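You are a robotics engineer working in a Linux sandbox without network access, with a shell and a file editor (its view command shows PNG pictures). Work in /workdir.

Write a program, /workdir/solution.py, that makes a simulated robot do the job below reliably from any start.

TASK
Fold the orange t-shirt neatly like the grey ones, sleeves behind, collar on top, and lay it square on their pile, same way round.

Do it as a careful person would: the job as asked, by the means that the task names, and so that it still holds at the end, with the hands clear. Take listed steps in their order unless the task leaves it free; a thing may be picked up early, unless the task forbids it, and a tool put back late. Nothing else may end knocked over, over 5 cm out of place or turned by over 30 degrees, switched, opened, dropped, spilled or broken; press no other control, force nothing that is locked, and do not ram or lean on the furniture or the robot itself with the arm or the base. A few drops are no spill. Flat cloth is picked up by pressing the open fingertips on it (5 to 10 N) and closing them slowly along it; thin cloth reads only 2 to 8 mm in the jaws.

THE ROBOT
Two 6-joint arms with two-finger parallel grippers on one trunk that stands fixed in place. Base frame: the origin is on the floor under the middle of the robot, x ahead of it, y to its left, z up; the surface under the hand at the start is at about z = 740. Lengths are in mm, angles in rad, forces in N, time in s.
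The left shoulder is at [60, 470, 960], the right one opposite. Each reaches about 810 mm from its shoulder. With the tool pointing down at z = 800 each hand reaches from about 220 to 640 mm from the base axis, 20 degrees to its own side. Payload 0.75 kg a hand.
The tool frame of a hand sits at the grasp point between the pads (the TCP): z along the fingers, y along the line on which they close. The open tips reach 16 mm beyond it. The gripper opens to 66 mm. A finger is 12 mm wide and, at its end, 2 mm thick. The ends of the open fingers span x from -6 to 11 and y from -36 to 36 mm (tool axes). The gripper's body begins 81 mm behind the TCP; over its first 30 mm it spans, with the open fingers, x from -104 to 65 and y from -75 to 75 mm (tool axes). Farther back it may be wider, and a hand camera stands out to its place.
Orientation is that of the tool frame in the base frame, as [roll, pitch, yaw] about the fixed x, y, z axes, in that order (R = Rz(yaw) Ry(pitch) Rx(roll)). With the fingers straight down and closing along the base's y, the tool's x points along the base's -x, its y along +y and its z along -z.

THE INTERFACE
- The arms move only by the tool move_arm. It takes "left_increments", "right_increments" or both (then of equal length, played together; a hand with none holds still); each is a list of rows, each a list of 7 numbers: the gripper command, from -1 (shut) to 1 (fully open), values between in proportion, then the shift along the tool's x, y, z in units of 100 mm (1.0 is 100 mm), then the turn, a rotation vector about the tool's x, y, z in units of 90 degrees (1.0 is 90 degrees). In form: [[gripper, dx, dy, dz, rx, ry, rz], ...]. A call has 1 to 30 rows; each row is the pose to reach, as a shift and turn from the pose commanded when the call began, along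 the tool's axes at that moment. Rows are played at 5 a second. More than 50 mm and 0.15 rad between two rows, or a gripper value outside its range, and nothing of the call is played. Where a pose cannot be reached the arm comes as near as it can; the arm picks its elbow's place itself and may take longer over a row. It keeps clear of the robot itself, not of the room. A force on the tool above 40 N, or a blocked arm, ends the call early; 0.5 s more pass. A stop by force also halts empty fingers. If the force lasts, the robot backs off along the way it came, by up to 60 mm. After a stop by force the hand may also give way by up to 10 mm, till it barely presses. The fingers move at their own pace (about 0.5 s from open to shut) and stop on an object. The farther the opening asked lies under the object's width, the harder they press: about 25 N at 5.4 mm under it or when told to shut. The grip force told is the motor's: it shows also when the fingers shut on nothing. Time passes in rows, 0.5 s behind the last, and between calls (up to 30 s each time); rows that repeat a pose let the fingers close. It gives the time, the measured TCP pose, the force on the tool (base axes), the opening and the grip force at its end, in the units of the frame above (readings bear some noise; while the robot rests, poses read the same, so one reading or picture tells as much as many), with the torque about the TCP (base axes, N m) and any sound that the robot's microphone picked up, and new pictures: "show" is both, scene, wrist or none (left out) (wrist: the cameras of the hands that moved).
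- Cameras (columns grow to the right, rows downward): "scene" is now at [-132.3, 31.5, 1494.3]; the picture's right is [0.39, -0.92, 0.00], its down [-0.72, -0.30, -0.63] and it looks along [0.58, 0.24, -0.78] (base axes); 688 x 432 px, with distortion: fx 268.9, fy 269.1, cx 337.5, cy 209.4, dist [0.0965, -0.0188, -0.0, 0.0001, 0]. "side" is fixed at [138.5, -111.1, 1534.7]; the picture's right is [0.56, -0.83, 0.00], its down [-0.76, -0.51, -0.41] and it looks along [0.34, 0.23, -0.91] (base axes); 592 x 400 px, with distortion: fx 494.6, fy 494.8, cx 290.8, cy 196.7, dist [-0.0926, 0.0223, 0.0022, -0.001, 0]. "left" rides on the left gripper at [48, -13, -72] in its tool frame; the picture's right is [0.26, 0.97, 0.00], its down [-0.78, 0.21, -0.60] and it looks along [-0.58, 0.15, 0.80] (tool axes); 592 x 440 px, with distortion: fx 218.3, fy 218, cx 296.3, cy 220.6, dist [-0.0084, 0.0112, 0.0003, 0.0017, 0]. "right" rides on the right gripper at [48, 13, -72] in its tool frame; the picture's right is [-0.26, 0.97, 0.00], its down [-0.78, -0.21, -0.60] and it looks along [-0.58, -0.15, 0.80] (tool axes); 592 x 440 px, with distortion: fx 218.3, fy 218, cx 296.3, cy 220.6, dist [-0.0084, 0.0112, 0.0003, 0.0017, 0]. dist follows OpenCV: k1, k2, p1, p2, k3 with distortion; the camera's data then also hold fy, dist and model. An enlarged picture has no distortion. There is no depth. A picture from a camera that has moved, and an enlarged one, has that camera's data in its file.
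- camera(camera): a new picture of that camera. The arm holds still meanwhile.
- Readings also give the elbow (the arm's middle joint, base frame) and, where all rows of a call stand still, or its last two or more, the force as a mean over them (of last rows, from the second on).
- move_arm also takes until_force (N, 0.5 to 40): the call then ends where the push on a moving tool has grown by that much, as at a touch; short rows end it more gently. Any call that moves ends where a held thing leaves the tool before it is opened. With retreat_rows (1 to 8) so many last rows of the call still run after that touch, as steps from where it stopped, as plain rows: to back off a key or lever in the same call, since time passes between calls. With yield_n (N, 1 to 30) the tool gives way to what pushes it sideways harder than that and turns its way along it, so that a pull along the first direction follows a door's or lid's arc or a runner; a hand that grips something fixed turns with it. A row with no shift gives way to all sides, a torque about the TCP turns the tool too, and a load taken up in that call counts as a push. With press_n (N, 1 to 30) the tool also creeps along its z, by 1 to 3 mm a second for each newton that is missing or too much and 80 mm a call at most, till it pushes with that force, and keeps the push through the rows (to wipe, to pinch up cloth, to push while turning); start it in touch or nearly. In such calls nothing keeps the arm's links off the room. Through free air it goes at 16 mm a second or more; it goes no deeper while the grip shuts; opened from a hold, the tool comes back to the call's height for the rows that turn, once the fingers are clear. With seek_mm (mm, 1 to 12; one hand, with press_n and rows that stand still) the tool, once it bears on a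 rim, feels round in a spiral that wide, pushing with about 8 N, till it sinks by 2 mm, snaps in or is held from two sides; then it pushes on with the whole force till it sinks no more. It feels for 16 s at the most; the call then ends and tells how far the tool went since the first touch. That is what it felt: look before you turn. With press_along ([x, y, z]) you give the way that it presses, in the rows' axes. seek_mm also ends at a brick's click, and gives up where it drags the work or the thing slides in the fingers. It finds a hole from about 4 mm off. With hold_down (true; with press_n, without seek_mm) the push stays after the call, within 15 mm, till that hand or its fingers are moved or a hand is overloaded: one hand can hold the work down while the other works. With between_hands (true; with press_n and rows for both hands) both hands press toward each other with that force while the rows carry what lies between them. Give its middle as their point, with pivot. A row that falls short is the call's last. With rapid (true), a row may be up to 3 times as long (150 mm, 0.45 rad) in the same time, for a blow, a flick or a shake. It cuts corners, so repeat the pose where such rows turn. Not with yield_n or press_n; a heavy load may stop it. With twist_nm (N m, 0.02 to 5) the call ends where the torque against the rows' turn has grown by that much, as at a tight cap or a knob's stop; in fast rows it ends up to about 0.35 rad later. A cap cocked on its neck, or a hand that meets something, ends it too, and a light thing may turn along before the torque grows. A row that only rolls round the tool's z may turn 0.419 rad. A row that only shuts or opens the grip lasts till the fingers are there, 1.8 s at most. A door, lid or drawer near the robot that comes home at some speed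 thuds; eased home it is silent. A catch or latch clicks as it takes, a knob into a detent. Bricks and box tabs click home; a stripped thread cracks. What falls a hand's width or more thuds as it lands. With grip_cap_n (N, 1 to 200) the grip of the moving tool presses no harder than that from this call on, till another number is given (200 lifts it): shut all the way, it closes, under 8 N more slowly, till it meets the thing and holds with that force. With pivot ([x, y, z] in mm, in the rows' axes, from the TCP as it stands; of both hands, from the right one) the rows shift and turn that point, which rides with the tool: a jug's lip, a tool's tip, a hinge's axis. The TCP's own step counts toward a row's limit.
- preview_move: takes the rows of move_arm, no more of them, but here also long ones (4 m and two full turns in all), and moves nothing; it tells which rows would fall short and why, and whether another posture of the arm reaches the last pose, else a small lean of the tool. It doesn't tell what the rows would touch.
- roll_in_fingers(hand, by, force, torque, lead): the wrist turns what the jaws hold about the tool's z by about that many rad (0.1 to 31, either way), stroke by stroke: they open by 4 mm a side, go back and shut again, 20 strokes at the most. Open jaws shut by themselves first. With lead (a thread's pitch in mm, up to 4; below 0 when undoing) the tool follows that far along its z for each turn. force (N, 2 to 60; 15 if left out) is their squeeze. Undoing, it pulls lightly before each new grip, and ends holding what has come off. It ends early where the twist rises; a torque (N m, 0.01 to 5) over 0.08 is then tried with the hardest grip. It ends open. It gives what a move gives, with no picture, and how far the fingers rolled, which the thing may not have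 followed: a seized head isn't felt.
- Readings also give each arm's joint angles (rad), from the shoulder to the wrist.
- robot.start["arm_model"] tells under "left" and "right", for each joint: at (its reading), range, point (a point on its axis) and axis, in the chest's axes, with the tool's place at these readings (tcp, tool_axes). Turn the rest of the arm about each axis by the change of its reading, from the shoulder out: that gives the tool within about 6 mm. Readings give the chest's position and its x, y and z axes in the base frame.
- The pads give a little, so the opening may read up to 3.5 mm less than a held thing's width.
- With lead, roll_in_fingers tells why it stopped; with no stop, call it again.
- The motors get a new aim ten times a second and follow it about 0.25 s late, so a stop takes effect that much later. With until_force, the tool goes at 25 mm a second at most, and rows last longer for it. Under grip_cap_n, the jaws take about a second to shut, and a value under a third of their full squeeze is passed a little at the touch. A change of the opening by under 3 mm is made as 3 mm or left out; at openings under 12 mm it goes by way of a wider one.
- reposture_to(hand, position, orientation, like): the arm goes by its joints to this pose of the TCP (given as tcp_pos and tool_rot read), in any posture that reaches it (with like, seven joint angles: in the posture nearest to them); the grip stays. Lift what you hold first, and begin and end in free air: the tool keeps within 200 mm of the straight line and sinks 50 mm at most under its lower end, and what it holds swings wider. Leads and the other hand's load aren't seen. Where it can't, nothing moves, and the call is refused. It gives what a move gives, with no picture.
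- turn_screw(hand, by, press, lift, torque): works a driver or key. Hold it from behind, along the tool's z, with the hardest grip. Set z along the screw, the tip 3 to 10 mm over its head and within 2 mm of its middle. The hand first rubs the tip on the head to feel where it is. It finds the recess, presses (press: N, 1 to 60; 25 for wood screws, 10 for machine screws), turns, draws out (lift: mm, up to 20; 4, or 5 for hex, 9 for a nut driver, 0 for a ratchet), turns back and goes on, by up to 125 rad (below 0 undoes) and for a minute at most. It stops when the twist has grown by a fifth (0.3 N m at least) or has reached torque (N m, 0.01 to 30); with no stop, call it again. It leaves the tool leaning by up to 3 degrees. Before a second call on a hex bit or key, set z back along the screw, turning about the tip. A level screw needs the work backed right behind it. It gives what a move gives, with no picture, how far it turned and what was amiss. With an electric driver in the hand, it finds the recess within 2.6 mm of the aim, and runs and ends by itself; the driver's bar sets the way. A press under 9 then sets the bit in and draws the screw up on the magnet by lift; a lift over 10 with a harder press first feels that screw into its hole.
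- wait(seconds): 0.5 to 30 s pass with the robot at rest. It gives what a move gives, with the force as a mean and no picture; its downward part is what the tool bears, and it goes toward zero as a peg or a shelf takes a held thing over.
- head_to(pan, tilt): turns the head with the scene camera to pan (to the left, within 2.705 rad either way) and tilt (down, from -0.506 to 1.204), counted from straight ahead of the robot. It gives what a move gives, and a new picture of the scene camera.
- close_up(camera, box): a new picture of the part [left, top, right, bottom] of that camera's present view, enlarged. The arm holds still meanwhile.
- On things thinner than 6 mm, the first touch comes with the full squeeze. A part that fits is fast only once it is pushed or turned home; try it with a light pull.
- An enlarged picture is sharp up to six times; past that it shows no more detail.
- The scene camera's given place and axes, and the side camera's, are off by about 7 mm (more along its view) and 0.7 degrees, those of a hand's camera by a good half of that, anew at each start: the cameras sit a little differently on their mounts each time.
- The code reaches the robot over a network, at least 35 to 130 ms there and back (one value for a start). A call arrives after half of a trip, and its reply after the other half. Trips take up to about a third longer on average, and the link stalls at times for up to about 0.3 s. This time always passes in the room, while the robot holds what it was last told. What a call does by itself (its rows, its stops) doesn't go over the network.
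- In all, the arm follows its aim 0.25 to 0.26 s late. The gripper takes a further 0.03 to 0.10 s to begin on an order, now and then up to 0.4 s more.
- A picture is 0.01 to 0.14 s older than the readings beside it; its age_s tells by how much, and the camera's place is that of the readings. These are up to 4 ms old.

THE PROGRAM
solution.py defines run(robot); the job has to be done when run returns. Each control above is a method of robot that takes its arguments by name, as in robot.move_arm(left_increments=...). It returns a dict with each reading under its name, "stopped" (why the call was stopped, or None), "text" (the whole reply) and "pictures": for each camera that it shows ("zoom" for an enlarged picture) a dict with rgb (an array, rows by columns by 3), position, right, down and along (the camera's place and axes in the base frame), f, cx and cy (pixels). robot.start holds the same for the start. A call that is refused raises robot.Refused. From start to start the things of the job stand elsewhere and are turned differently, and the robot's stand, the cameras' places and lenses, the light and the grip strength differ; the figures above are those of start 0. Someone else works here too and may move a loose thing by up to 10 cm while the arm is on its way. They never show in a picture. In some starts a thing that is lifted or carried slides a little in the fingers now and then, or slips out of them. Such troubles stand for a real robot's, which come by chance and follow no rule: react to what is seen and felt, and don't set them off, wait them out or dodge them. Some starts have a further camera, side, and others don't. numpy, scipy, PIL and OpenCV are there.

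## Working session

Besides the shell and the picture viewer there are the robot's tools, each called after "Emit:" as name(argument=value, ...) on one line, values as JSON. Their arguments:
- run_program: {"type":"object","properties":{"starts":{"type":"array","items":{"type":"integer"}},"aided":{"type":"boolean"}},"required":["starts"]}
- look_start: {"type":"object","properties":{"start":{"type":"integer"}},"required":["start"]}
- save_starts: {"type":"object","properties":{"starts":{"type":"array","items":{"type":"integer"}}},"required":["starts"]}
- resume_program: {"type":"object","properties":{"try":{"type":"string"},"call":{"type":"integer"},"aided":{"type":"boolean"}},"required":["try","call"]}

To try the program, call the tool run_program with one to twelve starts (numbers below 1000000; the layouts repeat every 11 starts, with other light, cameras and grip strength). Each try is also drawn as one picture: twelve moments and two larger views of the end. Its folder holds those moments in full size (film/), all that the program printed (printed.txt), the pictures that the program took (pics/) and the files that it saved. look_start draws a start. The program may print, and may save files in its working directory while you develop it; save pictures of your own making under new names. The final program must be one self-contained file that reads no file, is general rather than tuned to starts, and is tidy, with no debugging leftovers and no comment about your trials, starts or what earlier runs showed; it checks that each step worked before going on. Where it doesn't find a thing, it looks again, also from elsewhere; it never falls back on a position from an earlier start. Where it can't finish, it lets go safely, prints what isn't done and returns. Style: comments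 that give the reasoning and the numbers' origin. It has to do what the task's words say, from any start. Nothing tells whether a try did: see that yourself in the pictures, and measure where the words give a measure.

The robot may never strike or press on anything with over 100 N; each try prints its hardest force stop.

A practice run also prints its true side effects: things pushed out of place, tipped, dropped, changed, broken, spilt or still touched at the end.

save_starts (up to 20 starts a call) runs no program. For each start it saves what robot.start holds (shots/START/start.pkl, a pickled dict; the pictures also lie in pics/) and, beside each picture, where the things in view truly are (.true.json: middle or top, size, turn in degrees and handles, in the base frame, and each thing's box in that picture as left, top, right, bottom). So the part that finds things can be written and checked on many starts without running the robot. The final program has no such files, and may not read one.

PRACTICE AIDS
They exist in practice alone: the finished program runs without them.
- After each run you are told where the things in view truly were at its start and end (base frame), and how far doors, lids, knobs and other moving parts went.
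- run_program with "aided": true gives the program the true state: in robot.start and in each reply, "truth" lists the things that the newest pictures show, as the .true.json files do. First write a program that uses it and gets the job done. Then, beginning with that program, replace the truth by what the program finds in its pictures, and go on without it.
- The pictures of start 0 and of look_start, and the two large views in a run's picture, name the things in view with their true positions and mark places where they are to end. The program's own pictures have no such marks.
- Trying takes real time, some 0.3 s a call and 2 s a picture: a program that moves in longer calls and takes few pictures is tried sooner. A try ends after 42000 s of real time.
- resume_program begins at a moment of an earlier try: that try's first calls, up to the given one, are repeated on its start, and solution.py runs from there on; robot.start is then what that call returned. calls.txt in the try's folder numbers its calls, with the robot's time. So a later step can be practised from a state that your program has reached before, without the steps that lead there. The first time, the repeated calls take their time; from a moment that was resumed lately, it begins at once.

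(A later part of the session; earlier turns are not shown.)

View /workdir/tmp/a.png

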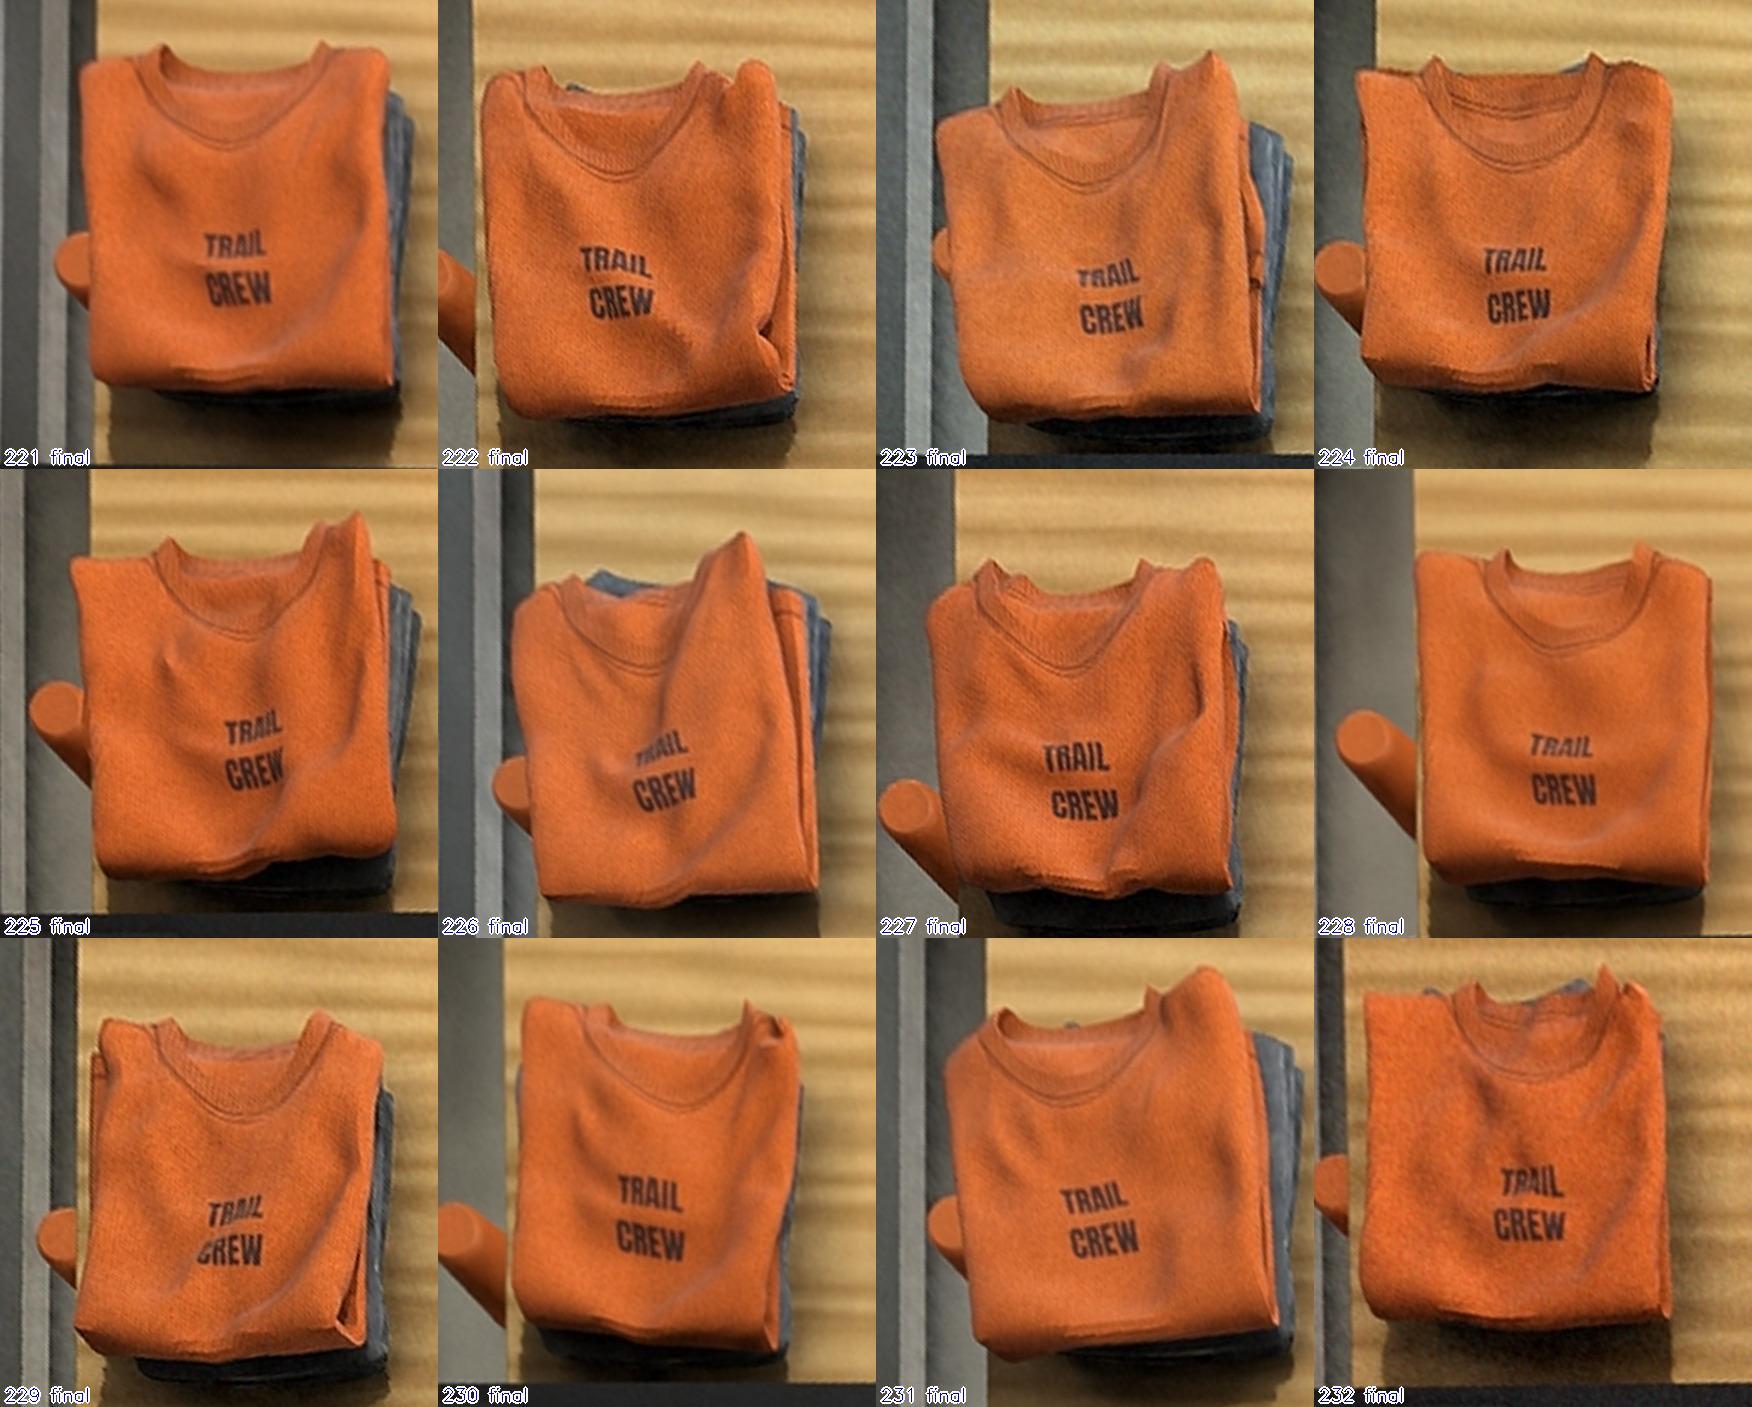

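```bash
cd /workdir && python3 m7.py 045 223,225,226,231,232 'axis:-1:747,pulled:-1:760,packet:-1:760,shifted:-1:760,placed:-1:800' 150,140 5 tmp/a.png 1750; for s in 223 225 226 231 221 228; do echo == $s; grep -E "^(fold_over|release|CUT|axis|   hem|packet)" runs/045_start$s/log.txt | awk '/^axis/{f=1} f' | head -14 | cut -c1-190; done
```

```text
== 223
axis F(280,-14,-9.0) 188 179
fold_over  t=109.8 l p=[262.9  69.2 901.2] e=[ 0.6 -1.6 -4.8] tilt=27 F=[ 4.5 -8.  -1.6] w=4.6 ff=33.3
fold_over  t=109.8 r p=[235.4 -86.3 898.5] e=[-0.7 -1.4 -7.5] tilt=27 F=[ 1.3  2.7 -4.6] w=5.0 ff=30.7
   hem 276 90 sides [(53, np.float64(-3.0)), (53, np.float64(-1.0))] grasp 54
fold_over  t=114.4 l p=[544.6  20.4 772.4] e=[-6.3 -7.4  1.4] tilt=39 F=[-3.6  1.5  2. ] w=4.6 ff=32.7
fold_over  t=114.4 r p=[ 517.  -131.6  774.4] e=[-4.2  5.2  3.4] tilt=31 F=[-7.2 -1.9  1.2] w=4.8 ff=30.3
release    t=122.5 l p=[587.2  20.7 766.8] e=[ -16.6  -43.7 -130.9] tilt=48 F=[ 0.3 -1.   2.3] w=25.6 ff=0.1
release    t=122.5 r p=[ 562.  -140.9  759.5] e=[ -17.8   38.9 -144.5] tilt=31 F=[-10.2  -3.6   1.8] w=26.4 ff=0.1
CUT None ['left hand out of reach, approached as far as the arm can: row 7 (row 7: joint 2 at its end (1 is at the shoulder); short by 9.0 mm and 0.052 rad)']
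release    t=123.3 l p=[592.1  21.1 759.4] e=[ -11.7  -43.2 -138.3] tilt=51 F=[ 2.4 -0.8  1.1] w=25.6 ff=0.1
release    t=123.3 r p=[ 569.1 -141.6  756.6] e=[ -10.7   38.2 -147.4] tilt=31 F=[-11.2  -4.6   2.5] w=26.4 ff=0.1
CUT None ['left hand out of reach, approached as far as the arm can: row 1 (row 1: joint 2 at its end (1 is at the shoulder); short by 11.0 mm and 0.052 rad)']
release    t=124.3 l p=[592.6  20.4 756.7] e=[ -11.2  -44.  -141. ] tilt=52 F=[ 4.3 -1.6  1. ] w=25.6 ff=0.1
release    t=124.3 r p=[ 569.3 -141.7  756.7] e=[ -10.5   38.1 -147.3] tilt=31 F=[-10.4  -4.5   1.5] w=26.4 ff=0.1
== 225
axis F(275,-3,-9.0) 186 202
fold_over  t=114.2 l p=[264.   83.5 900.9] e=[ 1.6 -0.8 -5.1] tilt=28 F=[ 2.8 -5.8 -2.3] w=2.9 ff=33.0
fold_over  t=114.2 r p=[250.8 -79.6 898.5] e=[-0.4 -1.8 -7.5] tilt=27 F=[ 1.5  3.1 -3.3] w=4.2 ff=31.5
   hem 293 78 sides [(2, np.float64(2.0)), (54, np.float64(1.0))] grasp 53
fold_over  t=118.8 l p=[553.2  41.5 770.9] e=[-3.9 -2.3 -0.1] tilt=38 F=[-9.9  4.6  2.7] w=2.9 ff=33.0
fold_over  t=118.8 r p=[ 553.3 -123.5  772.8] e=[-3.   5.9  1.8] tilt=31 F=[-12.2  -4.1   2.4] w=4.2 ff=31.6
release    t=126.1 l p=[597.7  35.1 761.5] e=[ -13.2  -44.4 -137.3] tilt=49 F=[ 1.2 -0.3  1.4] w=25.8 ff=0.0
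release    t=126.1 r p=[ 606.3 -132.9  765.7] e=[  -9.3   38.9 -138.3] tilt=36 F=[-15.2  -5.3   5.7] w=26.2 ff=0.1
CUT None ['left hand out of reach, approached as far as the arm can: row 8 (row 8: joint 2 at its end (1 is at the shoulder); short by 9.0 mm and 0.052 rad)']
release    t=126.9 l p=[597.6  36.  757.3] e=[ -13.3  -43.5 -141.4] tilt=49 F=[ 2.6 -1.4  0.4] w=25.8 ff=0.1
release    t=126.9 r p=[ 606.8 -132.7  765.9] e=[  -8.8   39.1 -138.1] tilt=36 F=[-13.4  -4.7   5.5] w=26.2 ff=0.0
CUT None ['left hand out of reach, approached as far as the arm can: row 1 (row 1: joint 2 at its end (1 is at the shoulder); short by 10.0 mm and 0.035 rad)']
release    t=128.4 l p=[611.6  83.  881.2] e=[  0.7   3.4 -17.5] tilt=51 F=[10.7 -3.9 -2.6] w=25.8 ff=0.1
release    t=128.4 r p=[ 613.1 -171.4  883.2] e=[ -2.5   0.4 -20.8] tilt=36 F=[ 1.6  0.4 -3.3] w=26.2 ff=0.0
== 226
axis F(279,-17,-8.9) 178 174
fold_over  t=121.9 l p=[260.5  62.3 900.2] e=[ 0.7 -1.8 -5.8] tilt=28 F=[ 2.7 -5.8 -2.6] w=3.2 ff=32.8
fold_over  t=121.9 r p=[239.6 -79.3 898.9] e=[-1.8 -2.4 -7.1] tilt=27 F=[ 0.7  1.9 -4. ] w=4.7 ff=33.0
   hem 280 72 sides [(11, np.float64(-3.0)), (19, np.float64(-1.0))] grasp 54
fold_over  t=126.7 l p=[548.4  17.4 771.9] e=[-3.5 -3.7  0.9] tilt=40 F=[ 1.3 -2.   0.2] w=3.2 ff=32.2
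fold_over  t=126.7 r p=[ 526.1 -122.7  771.7] e=[-4.3  6.1  0.7] tilt=32 F=[-8.2 -3.3  1.8] w=4.7 ff=32.1
release    t=139.3 l p=[585.6  13.8 764.2] e=[ -18.8  -44.8 -132.9] tilt=50 F=[-2.2  2.2  2.3] w=26.3 ff=0.1
release    t=139.3 r p=[ 570.3 -133.2  756.8] e=[ -19.    38.4 -147.1] tilt=32 F=[-9.7 -4.   1.9] w=25.9 ff=0.0
CUT None ['left hand out of reach, approached as far as the arm can: row 7 (row 7: joint 2 at its end (1 is at the shoulder); short by 9.0 mm and 0.052 rad)']
release    t=140.1 l p=[587.3  14.1 759.3] e=[ -17.   -44.5 -137.8] tilt=51 F=[ 3.1 -1.2  1.8] w=26.3 ff=0.2
release    t=140.1 r p=[ 576.7 -134.4  754.2] e=[ -12.6   37.3 -149.8] tilt=32 F=[-8.1 -3.7  2.1] w=25.9 ff=0.0
CUT None ['left hand out of reach, approached as far as the arm can: row 1 (row 1: joint 2 at its end (1 is at the shoulder); short by 15.0 mm and 0.087 rad)']
release    t=140.9 l p=[589.7  14.1 759.9] e=[ -14.6  -44.5 -137.2] tilt=52 F=[ 3.4 -1.9  2.1] w=26.3 ff=0.1
release    t=140.9 r p=[ 577.6 -134.   754.3] e=[ -11.7   37.7 -149.7] tilt=32 F=[-9.8 -3.7  2.5] w=25.9 ff=0.0
== 231
axis F(284,6,-12.4) 193 182
fold_over  t=119.4 l p=[272.1  97.6 900.9] e=[-1.3 -2.1 -5.1] tilt=28 F=[ 4.3 -7.5 -2.4] w=3.9 ff=24.7
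fold_over  t=119.4 r p=[237.7 -58.4 898.6] e=[ 1.4 -3.  -7.4] tilt=27 F=[ 1.1  3.1 -4.9] w=4.2 ff=28.1
   hem 275 51 sides [(15, np.float64(4.0)), (101, np.float64(5.0))] grasp 54
fold_over  t=124.0 l p=[546.   43.2 771.1] e=[-6.8 -5.7  0.1] tilt=37 F=[-11.5   4.8   1.9] w=3.9 ff=25.1
fold_over  t=124.0 r p=[ 522.1 -110.2  773.6] e=[-4.7  7.9  2.6] tilt=31 F=[-8.5 -3.1  2.7] w=4.2 ff=28.4
release    t=126.8 l p=[594.2  37.5 762.5] e=[ -14.   -43.6 -137.2] tilt=47 F=[ 0.4 -0.7  1.2] w=25.8 ff=0.0
release    t=126.8 r p=[ 572.9 -123.2  755.5] e=[ -11.2   39.8 -148.4] tilt=32 F=[-11.8  -5.5   1.2] w=26.0 ff=0.1
CUT None ['left hand out of reach, approached as far as the arm can: row 8 (row 8: joint 2 at its end (1 is at the shoulder); short by 9.0 mm and 0.052 rad)']
release    t=127.5 l p=[596.3  38.7 759.2] e=[ -11.9  -42.4 -140.5] tilt=48 F=[ 0.1 -0.1  3.2] w=25.8 ff=0.1
release    t=127.5 r p=[ 573.5 -122.9  755.4] e=[ -10.7   40.1 -148.5] tilt=32 F=[-11.2  -4.9   2.8] w=26.0 ff=0.0
CUT None ['left hand out of reach, approached as far as the arm can: row 1 (row 1: joint 2 at its end (1 is at the shoulder); short by 7.0 mm and 0.017 rad)']
release    t=129.1 l p=[605.5  82.9 879.1] e=[ -2.7   1.9 -20.7] tilt=49 F=[10.9 -5.  -2.8] w=25.8 ff=0.0
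release    t=129.1 r p=[ 581.8 -158.2  884.1] e=[ -2.4   4.8 -19.9] tilt=32 F=[ 1.2  0.1 -3.1] w=26.0 ff=0.1
== 221
axis F(281,-11,-6.9) 186 180
fold_over  t=117.6 l p=[262.8  73.1 898.6] e=[ 1.7  0.7 -7.4] tilt=27 F=[ 3.4 -7.3 -1.8] w=3.2 ff=23.1
fold_over  t=117.6 r p=[252.1 -87.2 901.5] e=[ 1.5 -1.5 -4.5] tilt=28 F=[ 0.9  4.4 -3.8] w=4.4 ff=24.5
   hem 289 96 sides [(38, np.float64(-2.0)), (54, np.float64(-0.0))] grasp 54
fold_over  t=122.4 l p=[559.1  35.5 767.2] e=[-2.8 -3.7 -3.8] tilt=39 F=[-10.7   4.3   2.7] w=3.2 ff=23.3
fold_over  t=122.4 r p=[ 555.8 -122.2  774.6] e=[-2.2  7.   3.6] tilt=32 F=[-11.3  -3.2   1.8] w=4.4 ff=23.9
release    t=133.9 l p=[594.1  35.  760.8] e=[ -20.3  -42.4 -137.2] tilt=47 F=[-5.3  2.5  3.3] w=26.4 ff=0.0
release    t=133.9 r p=[ 592.3 -130.4  763.1] e=[ -26.    39.5 -140.9] tilt=34 F=[4.5 2.  1.2] w=26.2 ff=0.2
CUT None ['left hand out of reach, approached as far as the arm can: row 6 (row 6: joint 2 at its end (1 is at the shoulder); short by 5.0 mm and 0.017 rad)']
release    t=134.9 l p=[603.8  34.6 760. ] e=[ -10.6  -42.9 -138. ] tilt=51 F=[-0.4 -0.3  2.5] w=26.4 ff=0.0
release    t=134.9 r p=[ 606.7 -131.7  760.5] e=[ -11.7   38.2 -143.4] tilt=36 F=[-2.6 -1.1  2.3] w=26.2 ff=0.0
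CUT None ['left hand out of reach, approached as far as the arm can: row 2 (row 2: joint 2 at its end (1 is at the shoulder); short by 10.0 mm and 0.052 rad)']
release    t=135.8 l p=[604.   33.7 758.9] e=[ -10.4  -43.7 -139. ] tilt=52 F=[ 2.1 -0.4  0.9] w=26.4 ff=0.1
release    t=135.8 r p=[ 606.3 -131.7  759.3] e=[ -12.    38.2 -144.6] tilt=36 F=[-3.9 -1.7  2.2] w=26.2 ff=0.0
== 228
axis F(292,27,5.9) 179 181
fold_over  t=171.7 l p=[243.   97.3 901.8] e=[ 0.7 -1.1 -4.2] tilt=28 F=[ 2.9 -5.7 -2.6] w=4.2 ff=14.9
fold_over  t=171.7 r p=[258.4 -46.4 901. ] e=[ 1.2  3.2 -5. ] tilt=28 F=[ 4.2  7.5 -2.1] w=3.0 ff=22.4
   hem 281 87 sides [(7, np.float64(1.0)), (0, 0)] grasp 50
fold_over  t=176.6 l p=[546.5 129.  772.3] e=[-2.8 -5.6  1.3] tilt=31 F=[-10.9   4.7   2. ] w=4.2 ff=15.5
fold_over  t=176.6 r p=[567.7 -15.9 771.9] e=[-6.2  5.9  0.9] tilt=44 F=[-11.5  -6.2   3.2] w=3.0 ff=22.5
release    t=183.8 l p=[573.6 135.8 764.8] e=[ -36.9  -38.1 -139.2] tilt=32 F=[-11.8   3.7   1.3] w=26.5 ff=0.1
release    t=183.8 r p=[595.1 -16.1 770.2] e=[ -26.2   49.8 -123.6] tilt=51 F=[2.9 2.  1. ] w=26.0 ff=0.0
CUT None ['right hand out of reach, approached as far as the arm can: row 5 (row 5: joint 2 at its end (1 is at the shoulder); short by 6.0 mm and 0.035 rad)']
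release    t=184.6 l p=[583.5 136.3 760.8] e=[ -27.   -37.6 -143.2] tilt=33 F=[-4.5  2.2  2.5] w=26.5 ff=0.2
release    t=184.6 r p=[598.2 -16.2 770.9] e=[ -23.1   49.7 -122.9] tilt=53 F=[1.8 1.  2.2] w=26.0 ff=0.0
CUT None ['right hand out of reach, approached as far as the arm can: row 1 (row 1: joint 2 at its end (1 is at the shoulder); short by 14.0 mm and 0.07 rad)']
release    t=185.4 l p=[586.1 135.5 759.5] e=[ -24.4  -38.4 -144.5] tilt=33 F=[-8.2  3.9  2.8] w=26.5 ff=0.1
release    t=185.4 r p=[601.5 -16.7 767.4] e=[ -19.7   49.2 -126.4] tilt=54 F=[3.8 2.  2.9] w=26.0 ff=0.0
```

View /workdir/tmp/a.png

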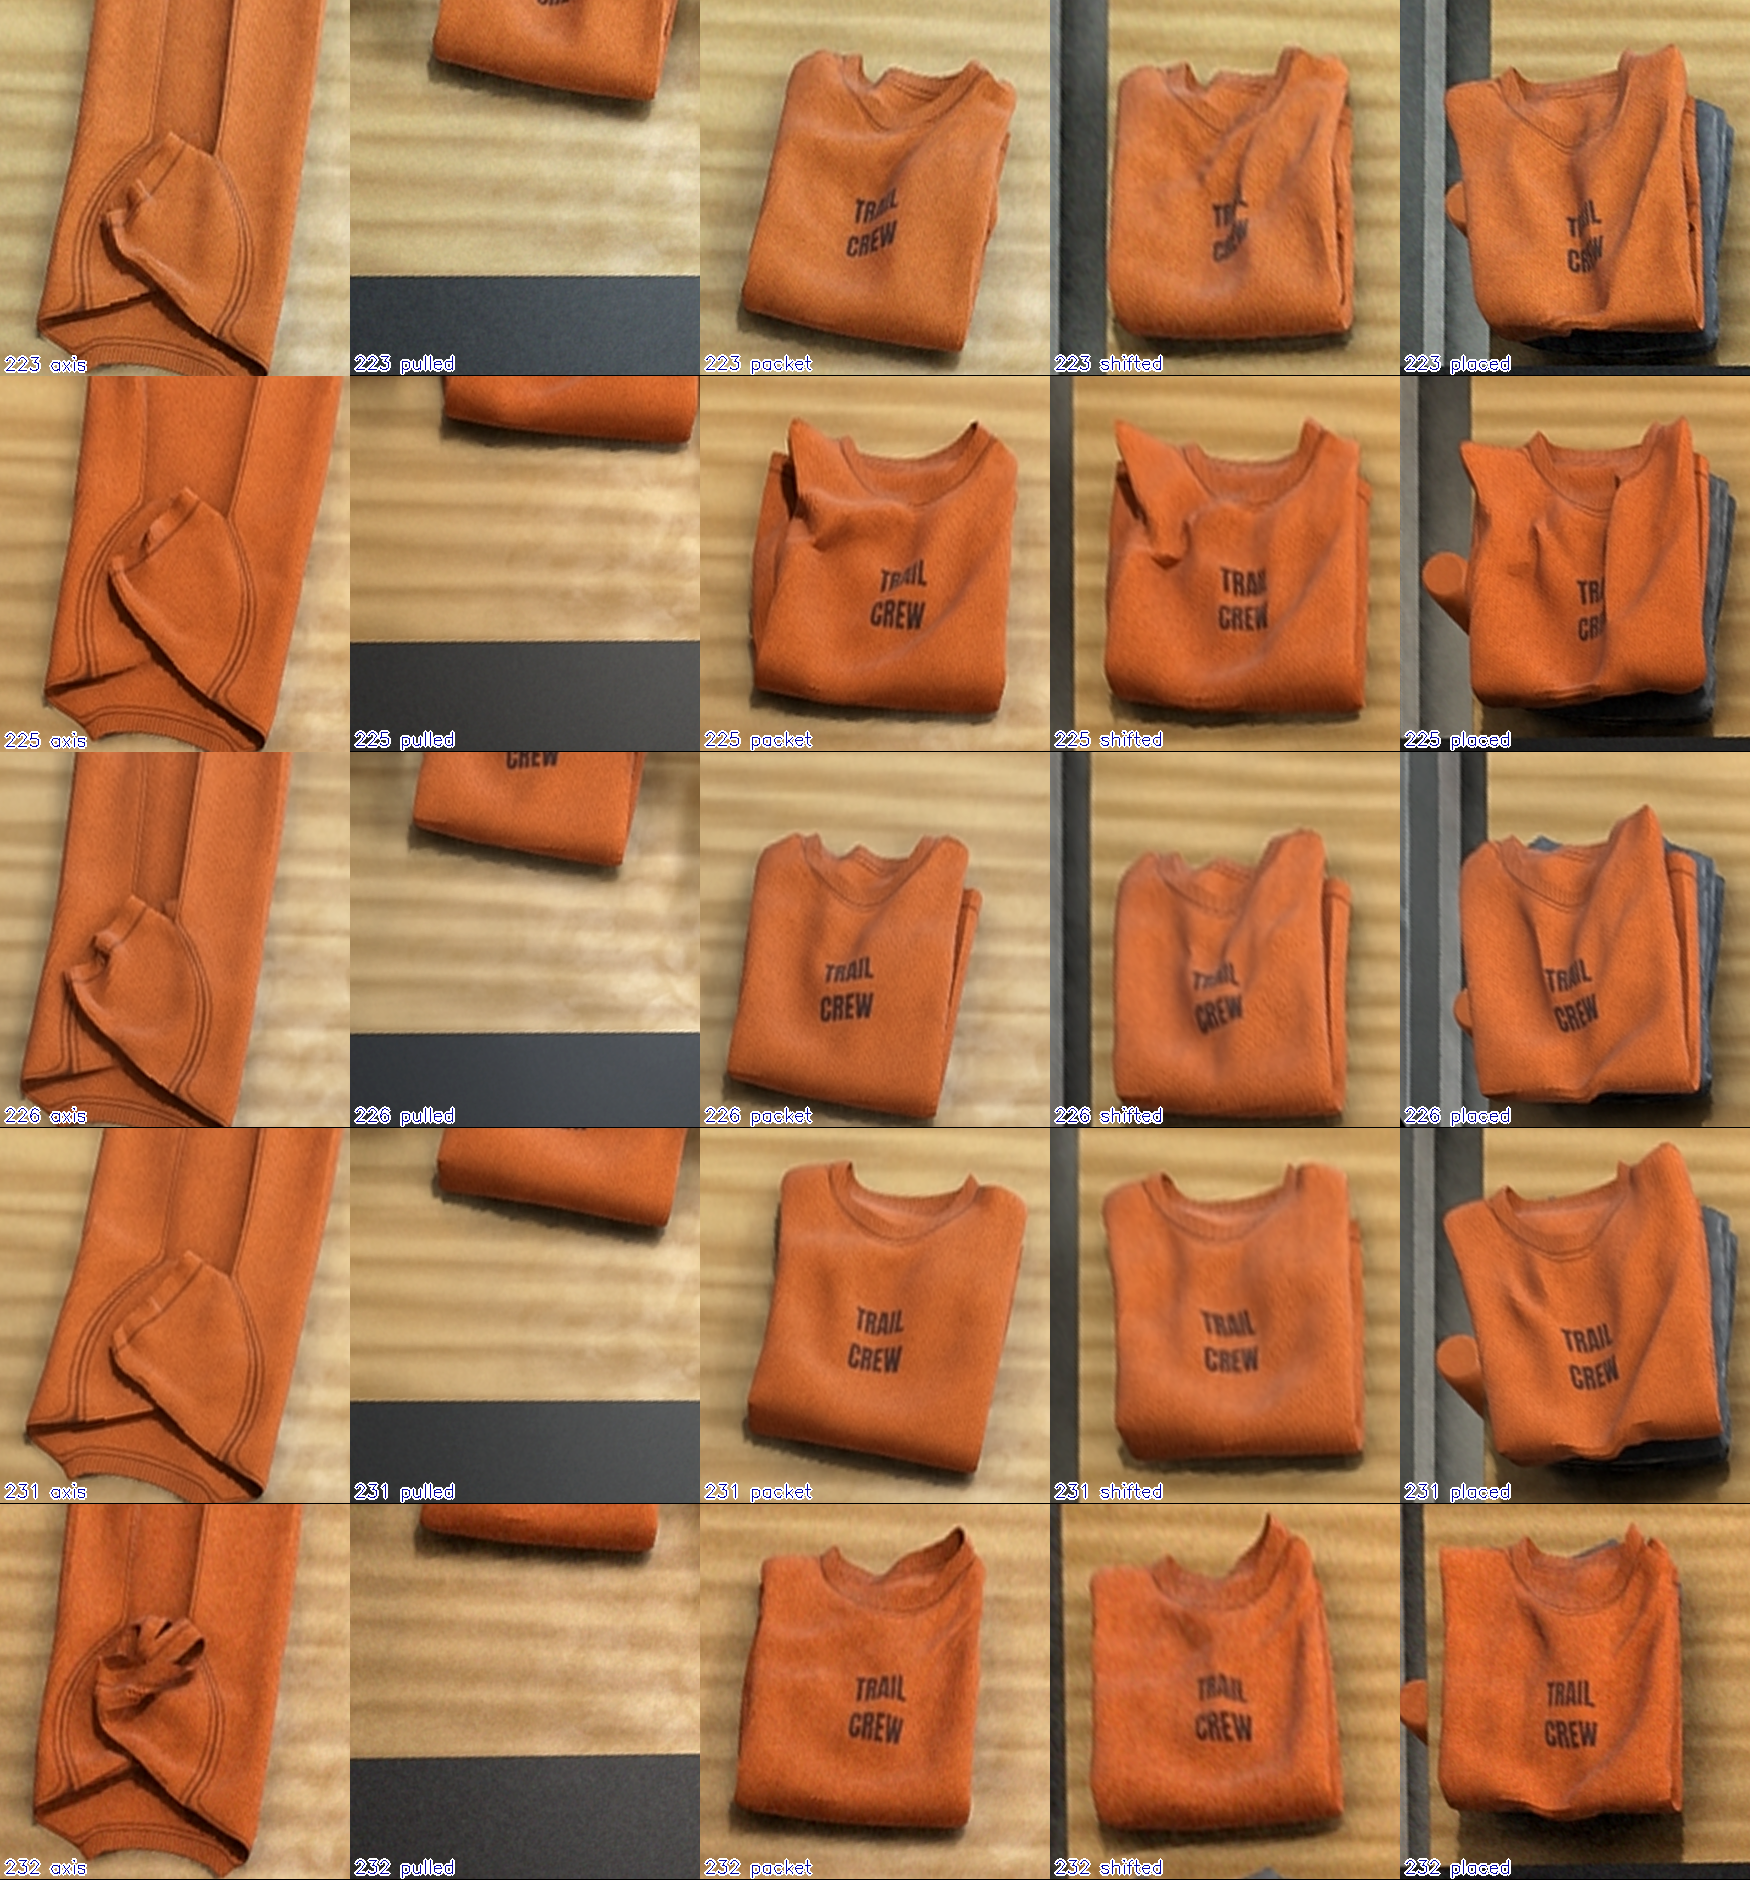

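```bash
cd /workdir && python3 m7.py 034 all 'packet:-1:760,final:-1:800' 150,140 6 tmp/a.png 1800; python3 m7.py 045 all 'packet:-1:760,final:-1:800' 150,140 6 tmp/b.png 1800; grep -E "MISSED" -B12 -A3 runs/045_start228/log.txt | grep -v TRUTH | cut -c1-170 | head -70
```

```text
   offset left -5 5 0.996 12264
   offset right 6 1 0.971 12610
touch      t=59.5 l p=[ 316.8 -120.1  766.4] e=[ 4.3 -1.1  6. ] tilt=23 F=[ 0.5 -1.6  2.5] w=50.0 ff=0.0
press      t=61.0 l p=[ 316.6 -119.6  744. ] e=[ 4.1 -0.6  5.6] tilt=23 F=[-1.6  5.7  4.9] w=50.0 ff=0.0
press      t=61.0 r p=[ 664.3 -165.8  748.8] e=[ 1.6  5.3 10.2] tilt=26 F=[-11.1  -5.3   9.2] w=51.0 ff=0.1
trim       t=62.2 l p=[ 316.9 -120.1  743.8] e=[ 4.3 -1.1  7.7] tilt=23 F=[-2.8  7.3  7. ] w=50.2 ff=0.3
   offset left -1 6 0.994 10758
   miss left [-0.   1.7  0. ]
   offset right 5 3 0.975 11261
   miss right [-2.6 -2.7  0. ]
pinch      t=66.0 l p=[331.4 -94.7 753.6] e=[ -0.3   3.3 -16.5] tilt=22 F=[ 3.2 -8.6 -4.6] w=3.5 ff=5.1
pinch      t=66.0 r p=[ 644.6 -147.8  752.3] e=[ -5.5  -1.7 -20.3] tilt=23 F=[ 2.5  2.1 -3.8] w=0.0 ff=19.4
MISSED ['right']
pinch      t=66.8 r p=[ 647.7 -146.1  754.1] e=[-2.4  0.1 -4.6] tilt=24 F=[-0.8 -0.7 -0.3] w=0.0 ff=19.2
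release    t=69.6 r p=[ 632.  -176.8  894.9] e=[ -0.6   0.5 -18.2] tilt=23 F=[ 8.7  3.6 -1.7] w=30.0 ff=0.1
hover      t=71.4 r p=[ 655.1 -164.4  764.9] e=[-0.4  4.4  2.3] tilt=25 F=[-2.1 -1.5  2.3] w=55.5 ff=0.1
   offset right 3 -9 0.966 12840
touch      t=73.1 r p=[ 659.7 -176.8  766.8] e=[1.  3.7 5.6] tilt=25 F=[2.2 0.7 1.9] w=55.5 ff=0.0
press      t=74.7 r p=[ 660.6 -176.1  748.9] e=[1.9 4.4 9.7] tilt=26 F=[-8.2 -3.6  8.2] w=55.5 ff=0.1
   offset right 3 -10 0.957 11183
   miss right [-2.1 -2.7  0. ]
pinch      t=77.8 r p=[ 641.7 -154.8  753.8] e=[ -3.1  -2.  -19.4] tilt=23 F=[12.5  7.  -3.7] w=0.0 ff=18.4
MISSED ['right']
pinch      t=78.6 r p=[ 644.7 -153.2  755.4] e=[-0.2 -0.4 -3.8] tilt=24 F=[ 5.4  2.4 -0.2] w=0.0 ff=18.7
release    t=81.2 r p=[ 627.  -182.6  896.9] e=[ -0.3   1.3 -16.7] tilt=23 F=[ 7.7  3.3 -1.5] w=29.5 ff=0.1
hover      t=83.0 r p=[ 654.4 -165.1  765.7] e=[0.2 1.1 3.1] tilt=25 F=[-4.  -2.4  2.3] w=62.2 ff=0.0
   offset right 6 -17 0.959 12838
touch      t=84.7 r p=[ 661.6 -180.3  766.7] e=[1.6 3.5 6. ] tilt=25 F=[1.1 0.  1.8] w=62.2 ff=0.0
press      t=86.3 r p=[ 662.3 -179.5  749.3] e=[ 2.3  4.3 10.6] tilt=26 F=[-6.2 -2.8  7.6] w=62.2 ff=0.0
   offset right 5 -18 0.951 11173
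   miss right [-3.1 -4.6  0. ]
pinch      t=89.4 r p=[ 641.7 -154.7  755.4] e=[ -3.1  -1.3 -17.3] tilt=24 F=[12.7  6.8 -3.3] w=0.0 ff=16.1
MISSED ['right']
pinch      t=90.2 r p=[ 643.7 -153.4  756.3] e=[-1.   0.  -2.4] tilt=24 F=[-0.9 -1.2  0.9] w=0.0 ff=15.9
release    t=93.2 r p=[ 626.5 -184.1  895.1] e=[ -0.8   0.4 -18. ] tilt=23 F=[ 6.4  2.9 -2.7] w=30.0 ff=0.0
INTERRUPTED fold a side in the cloth does not come up in the fingers
```

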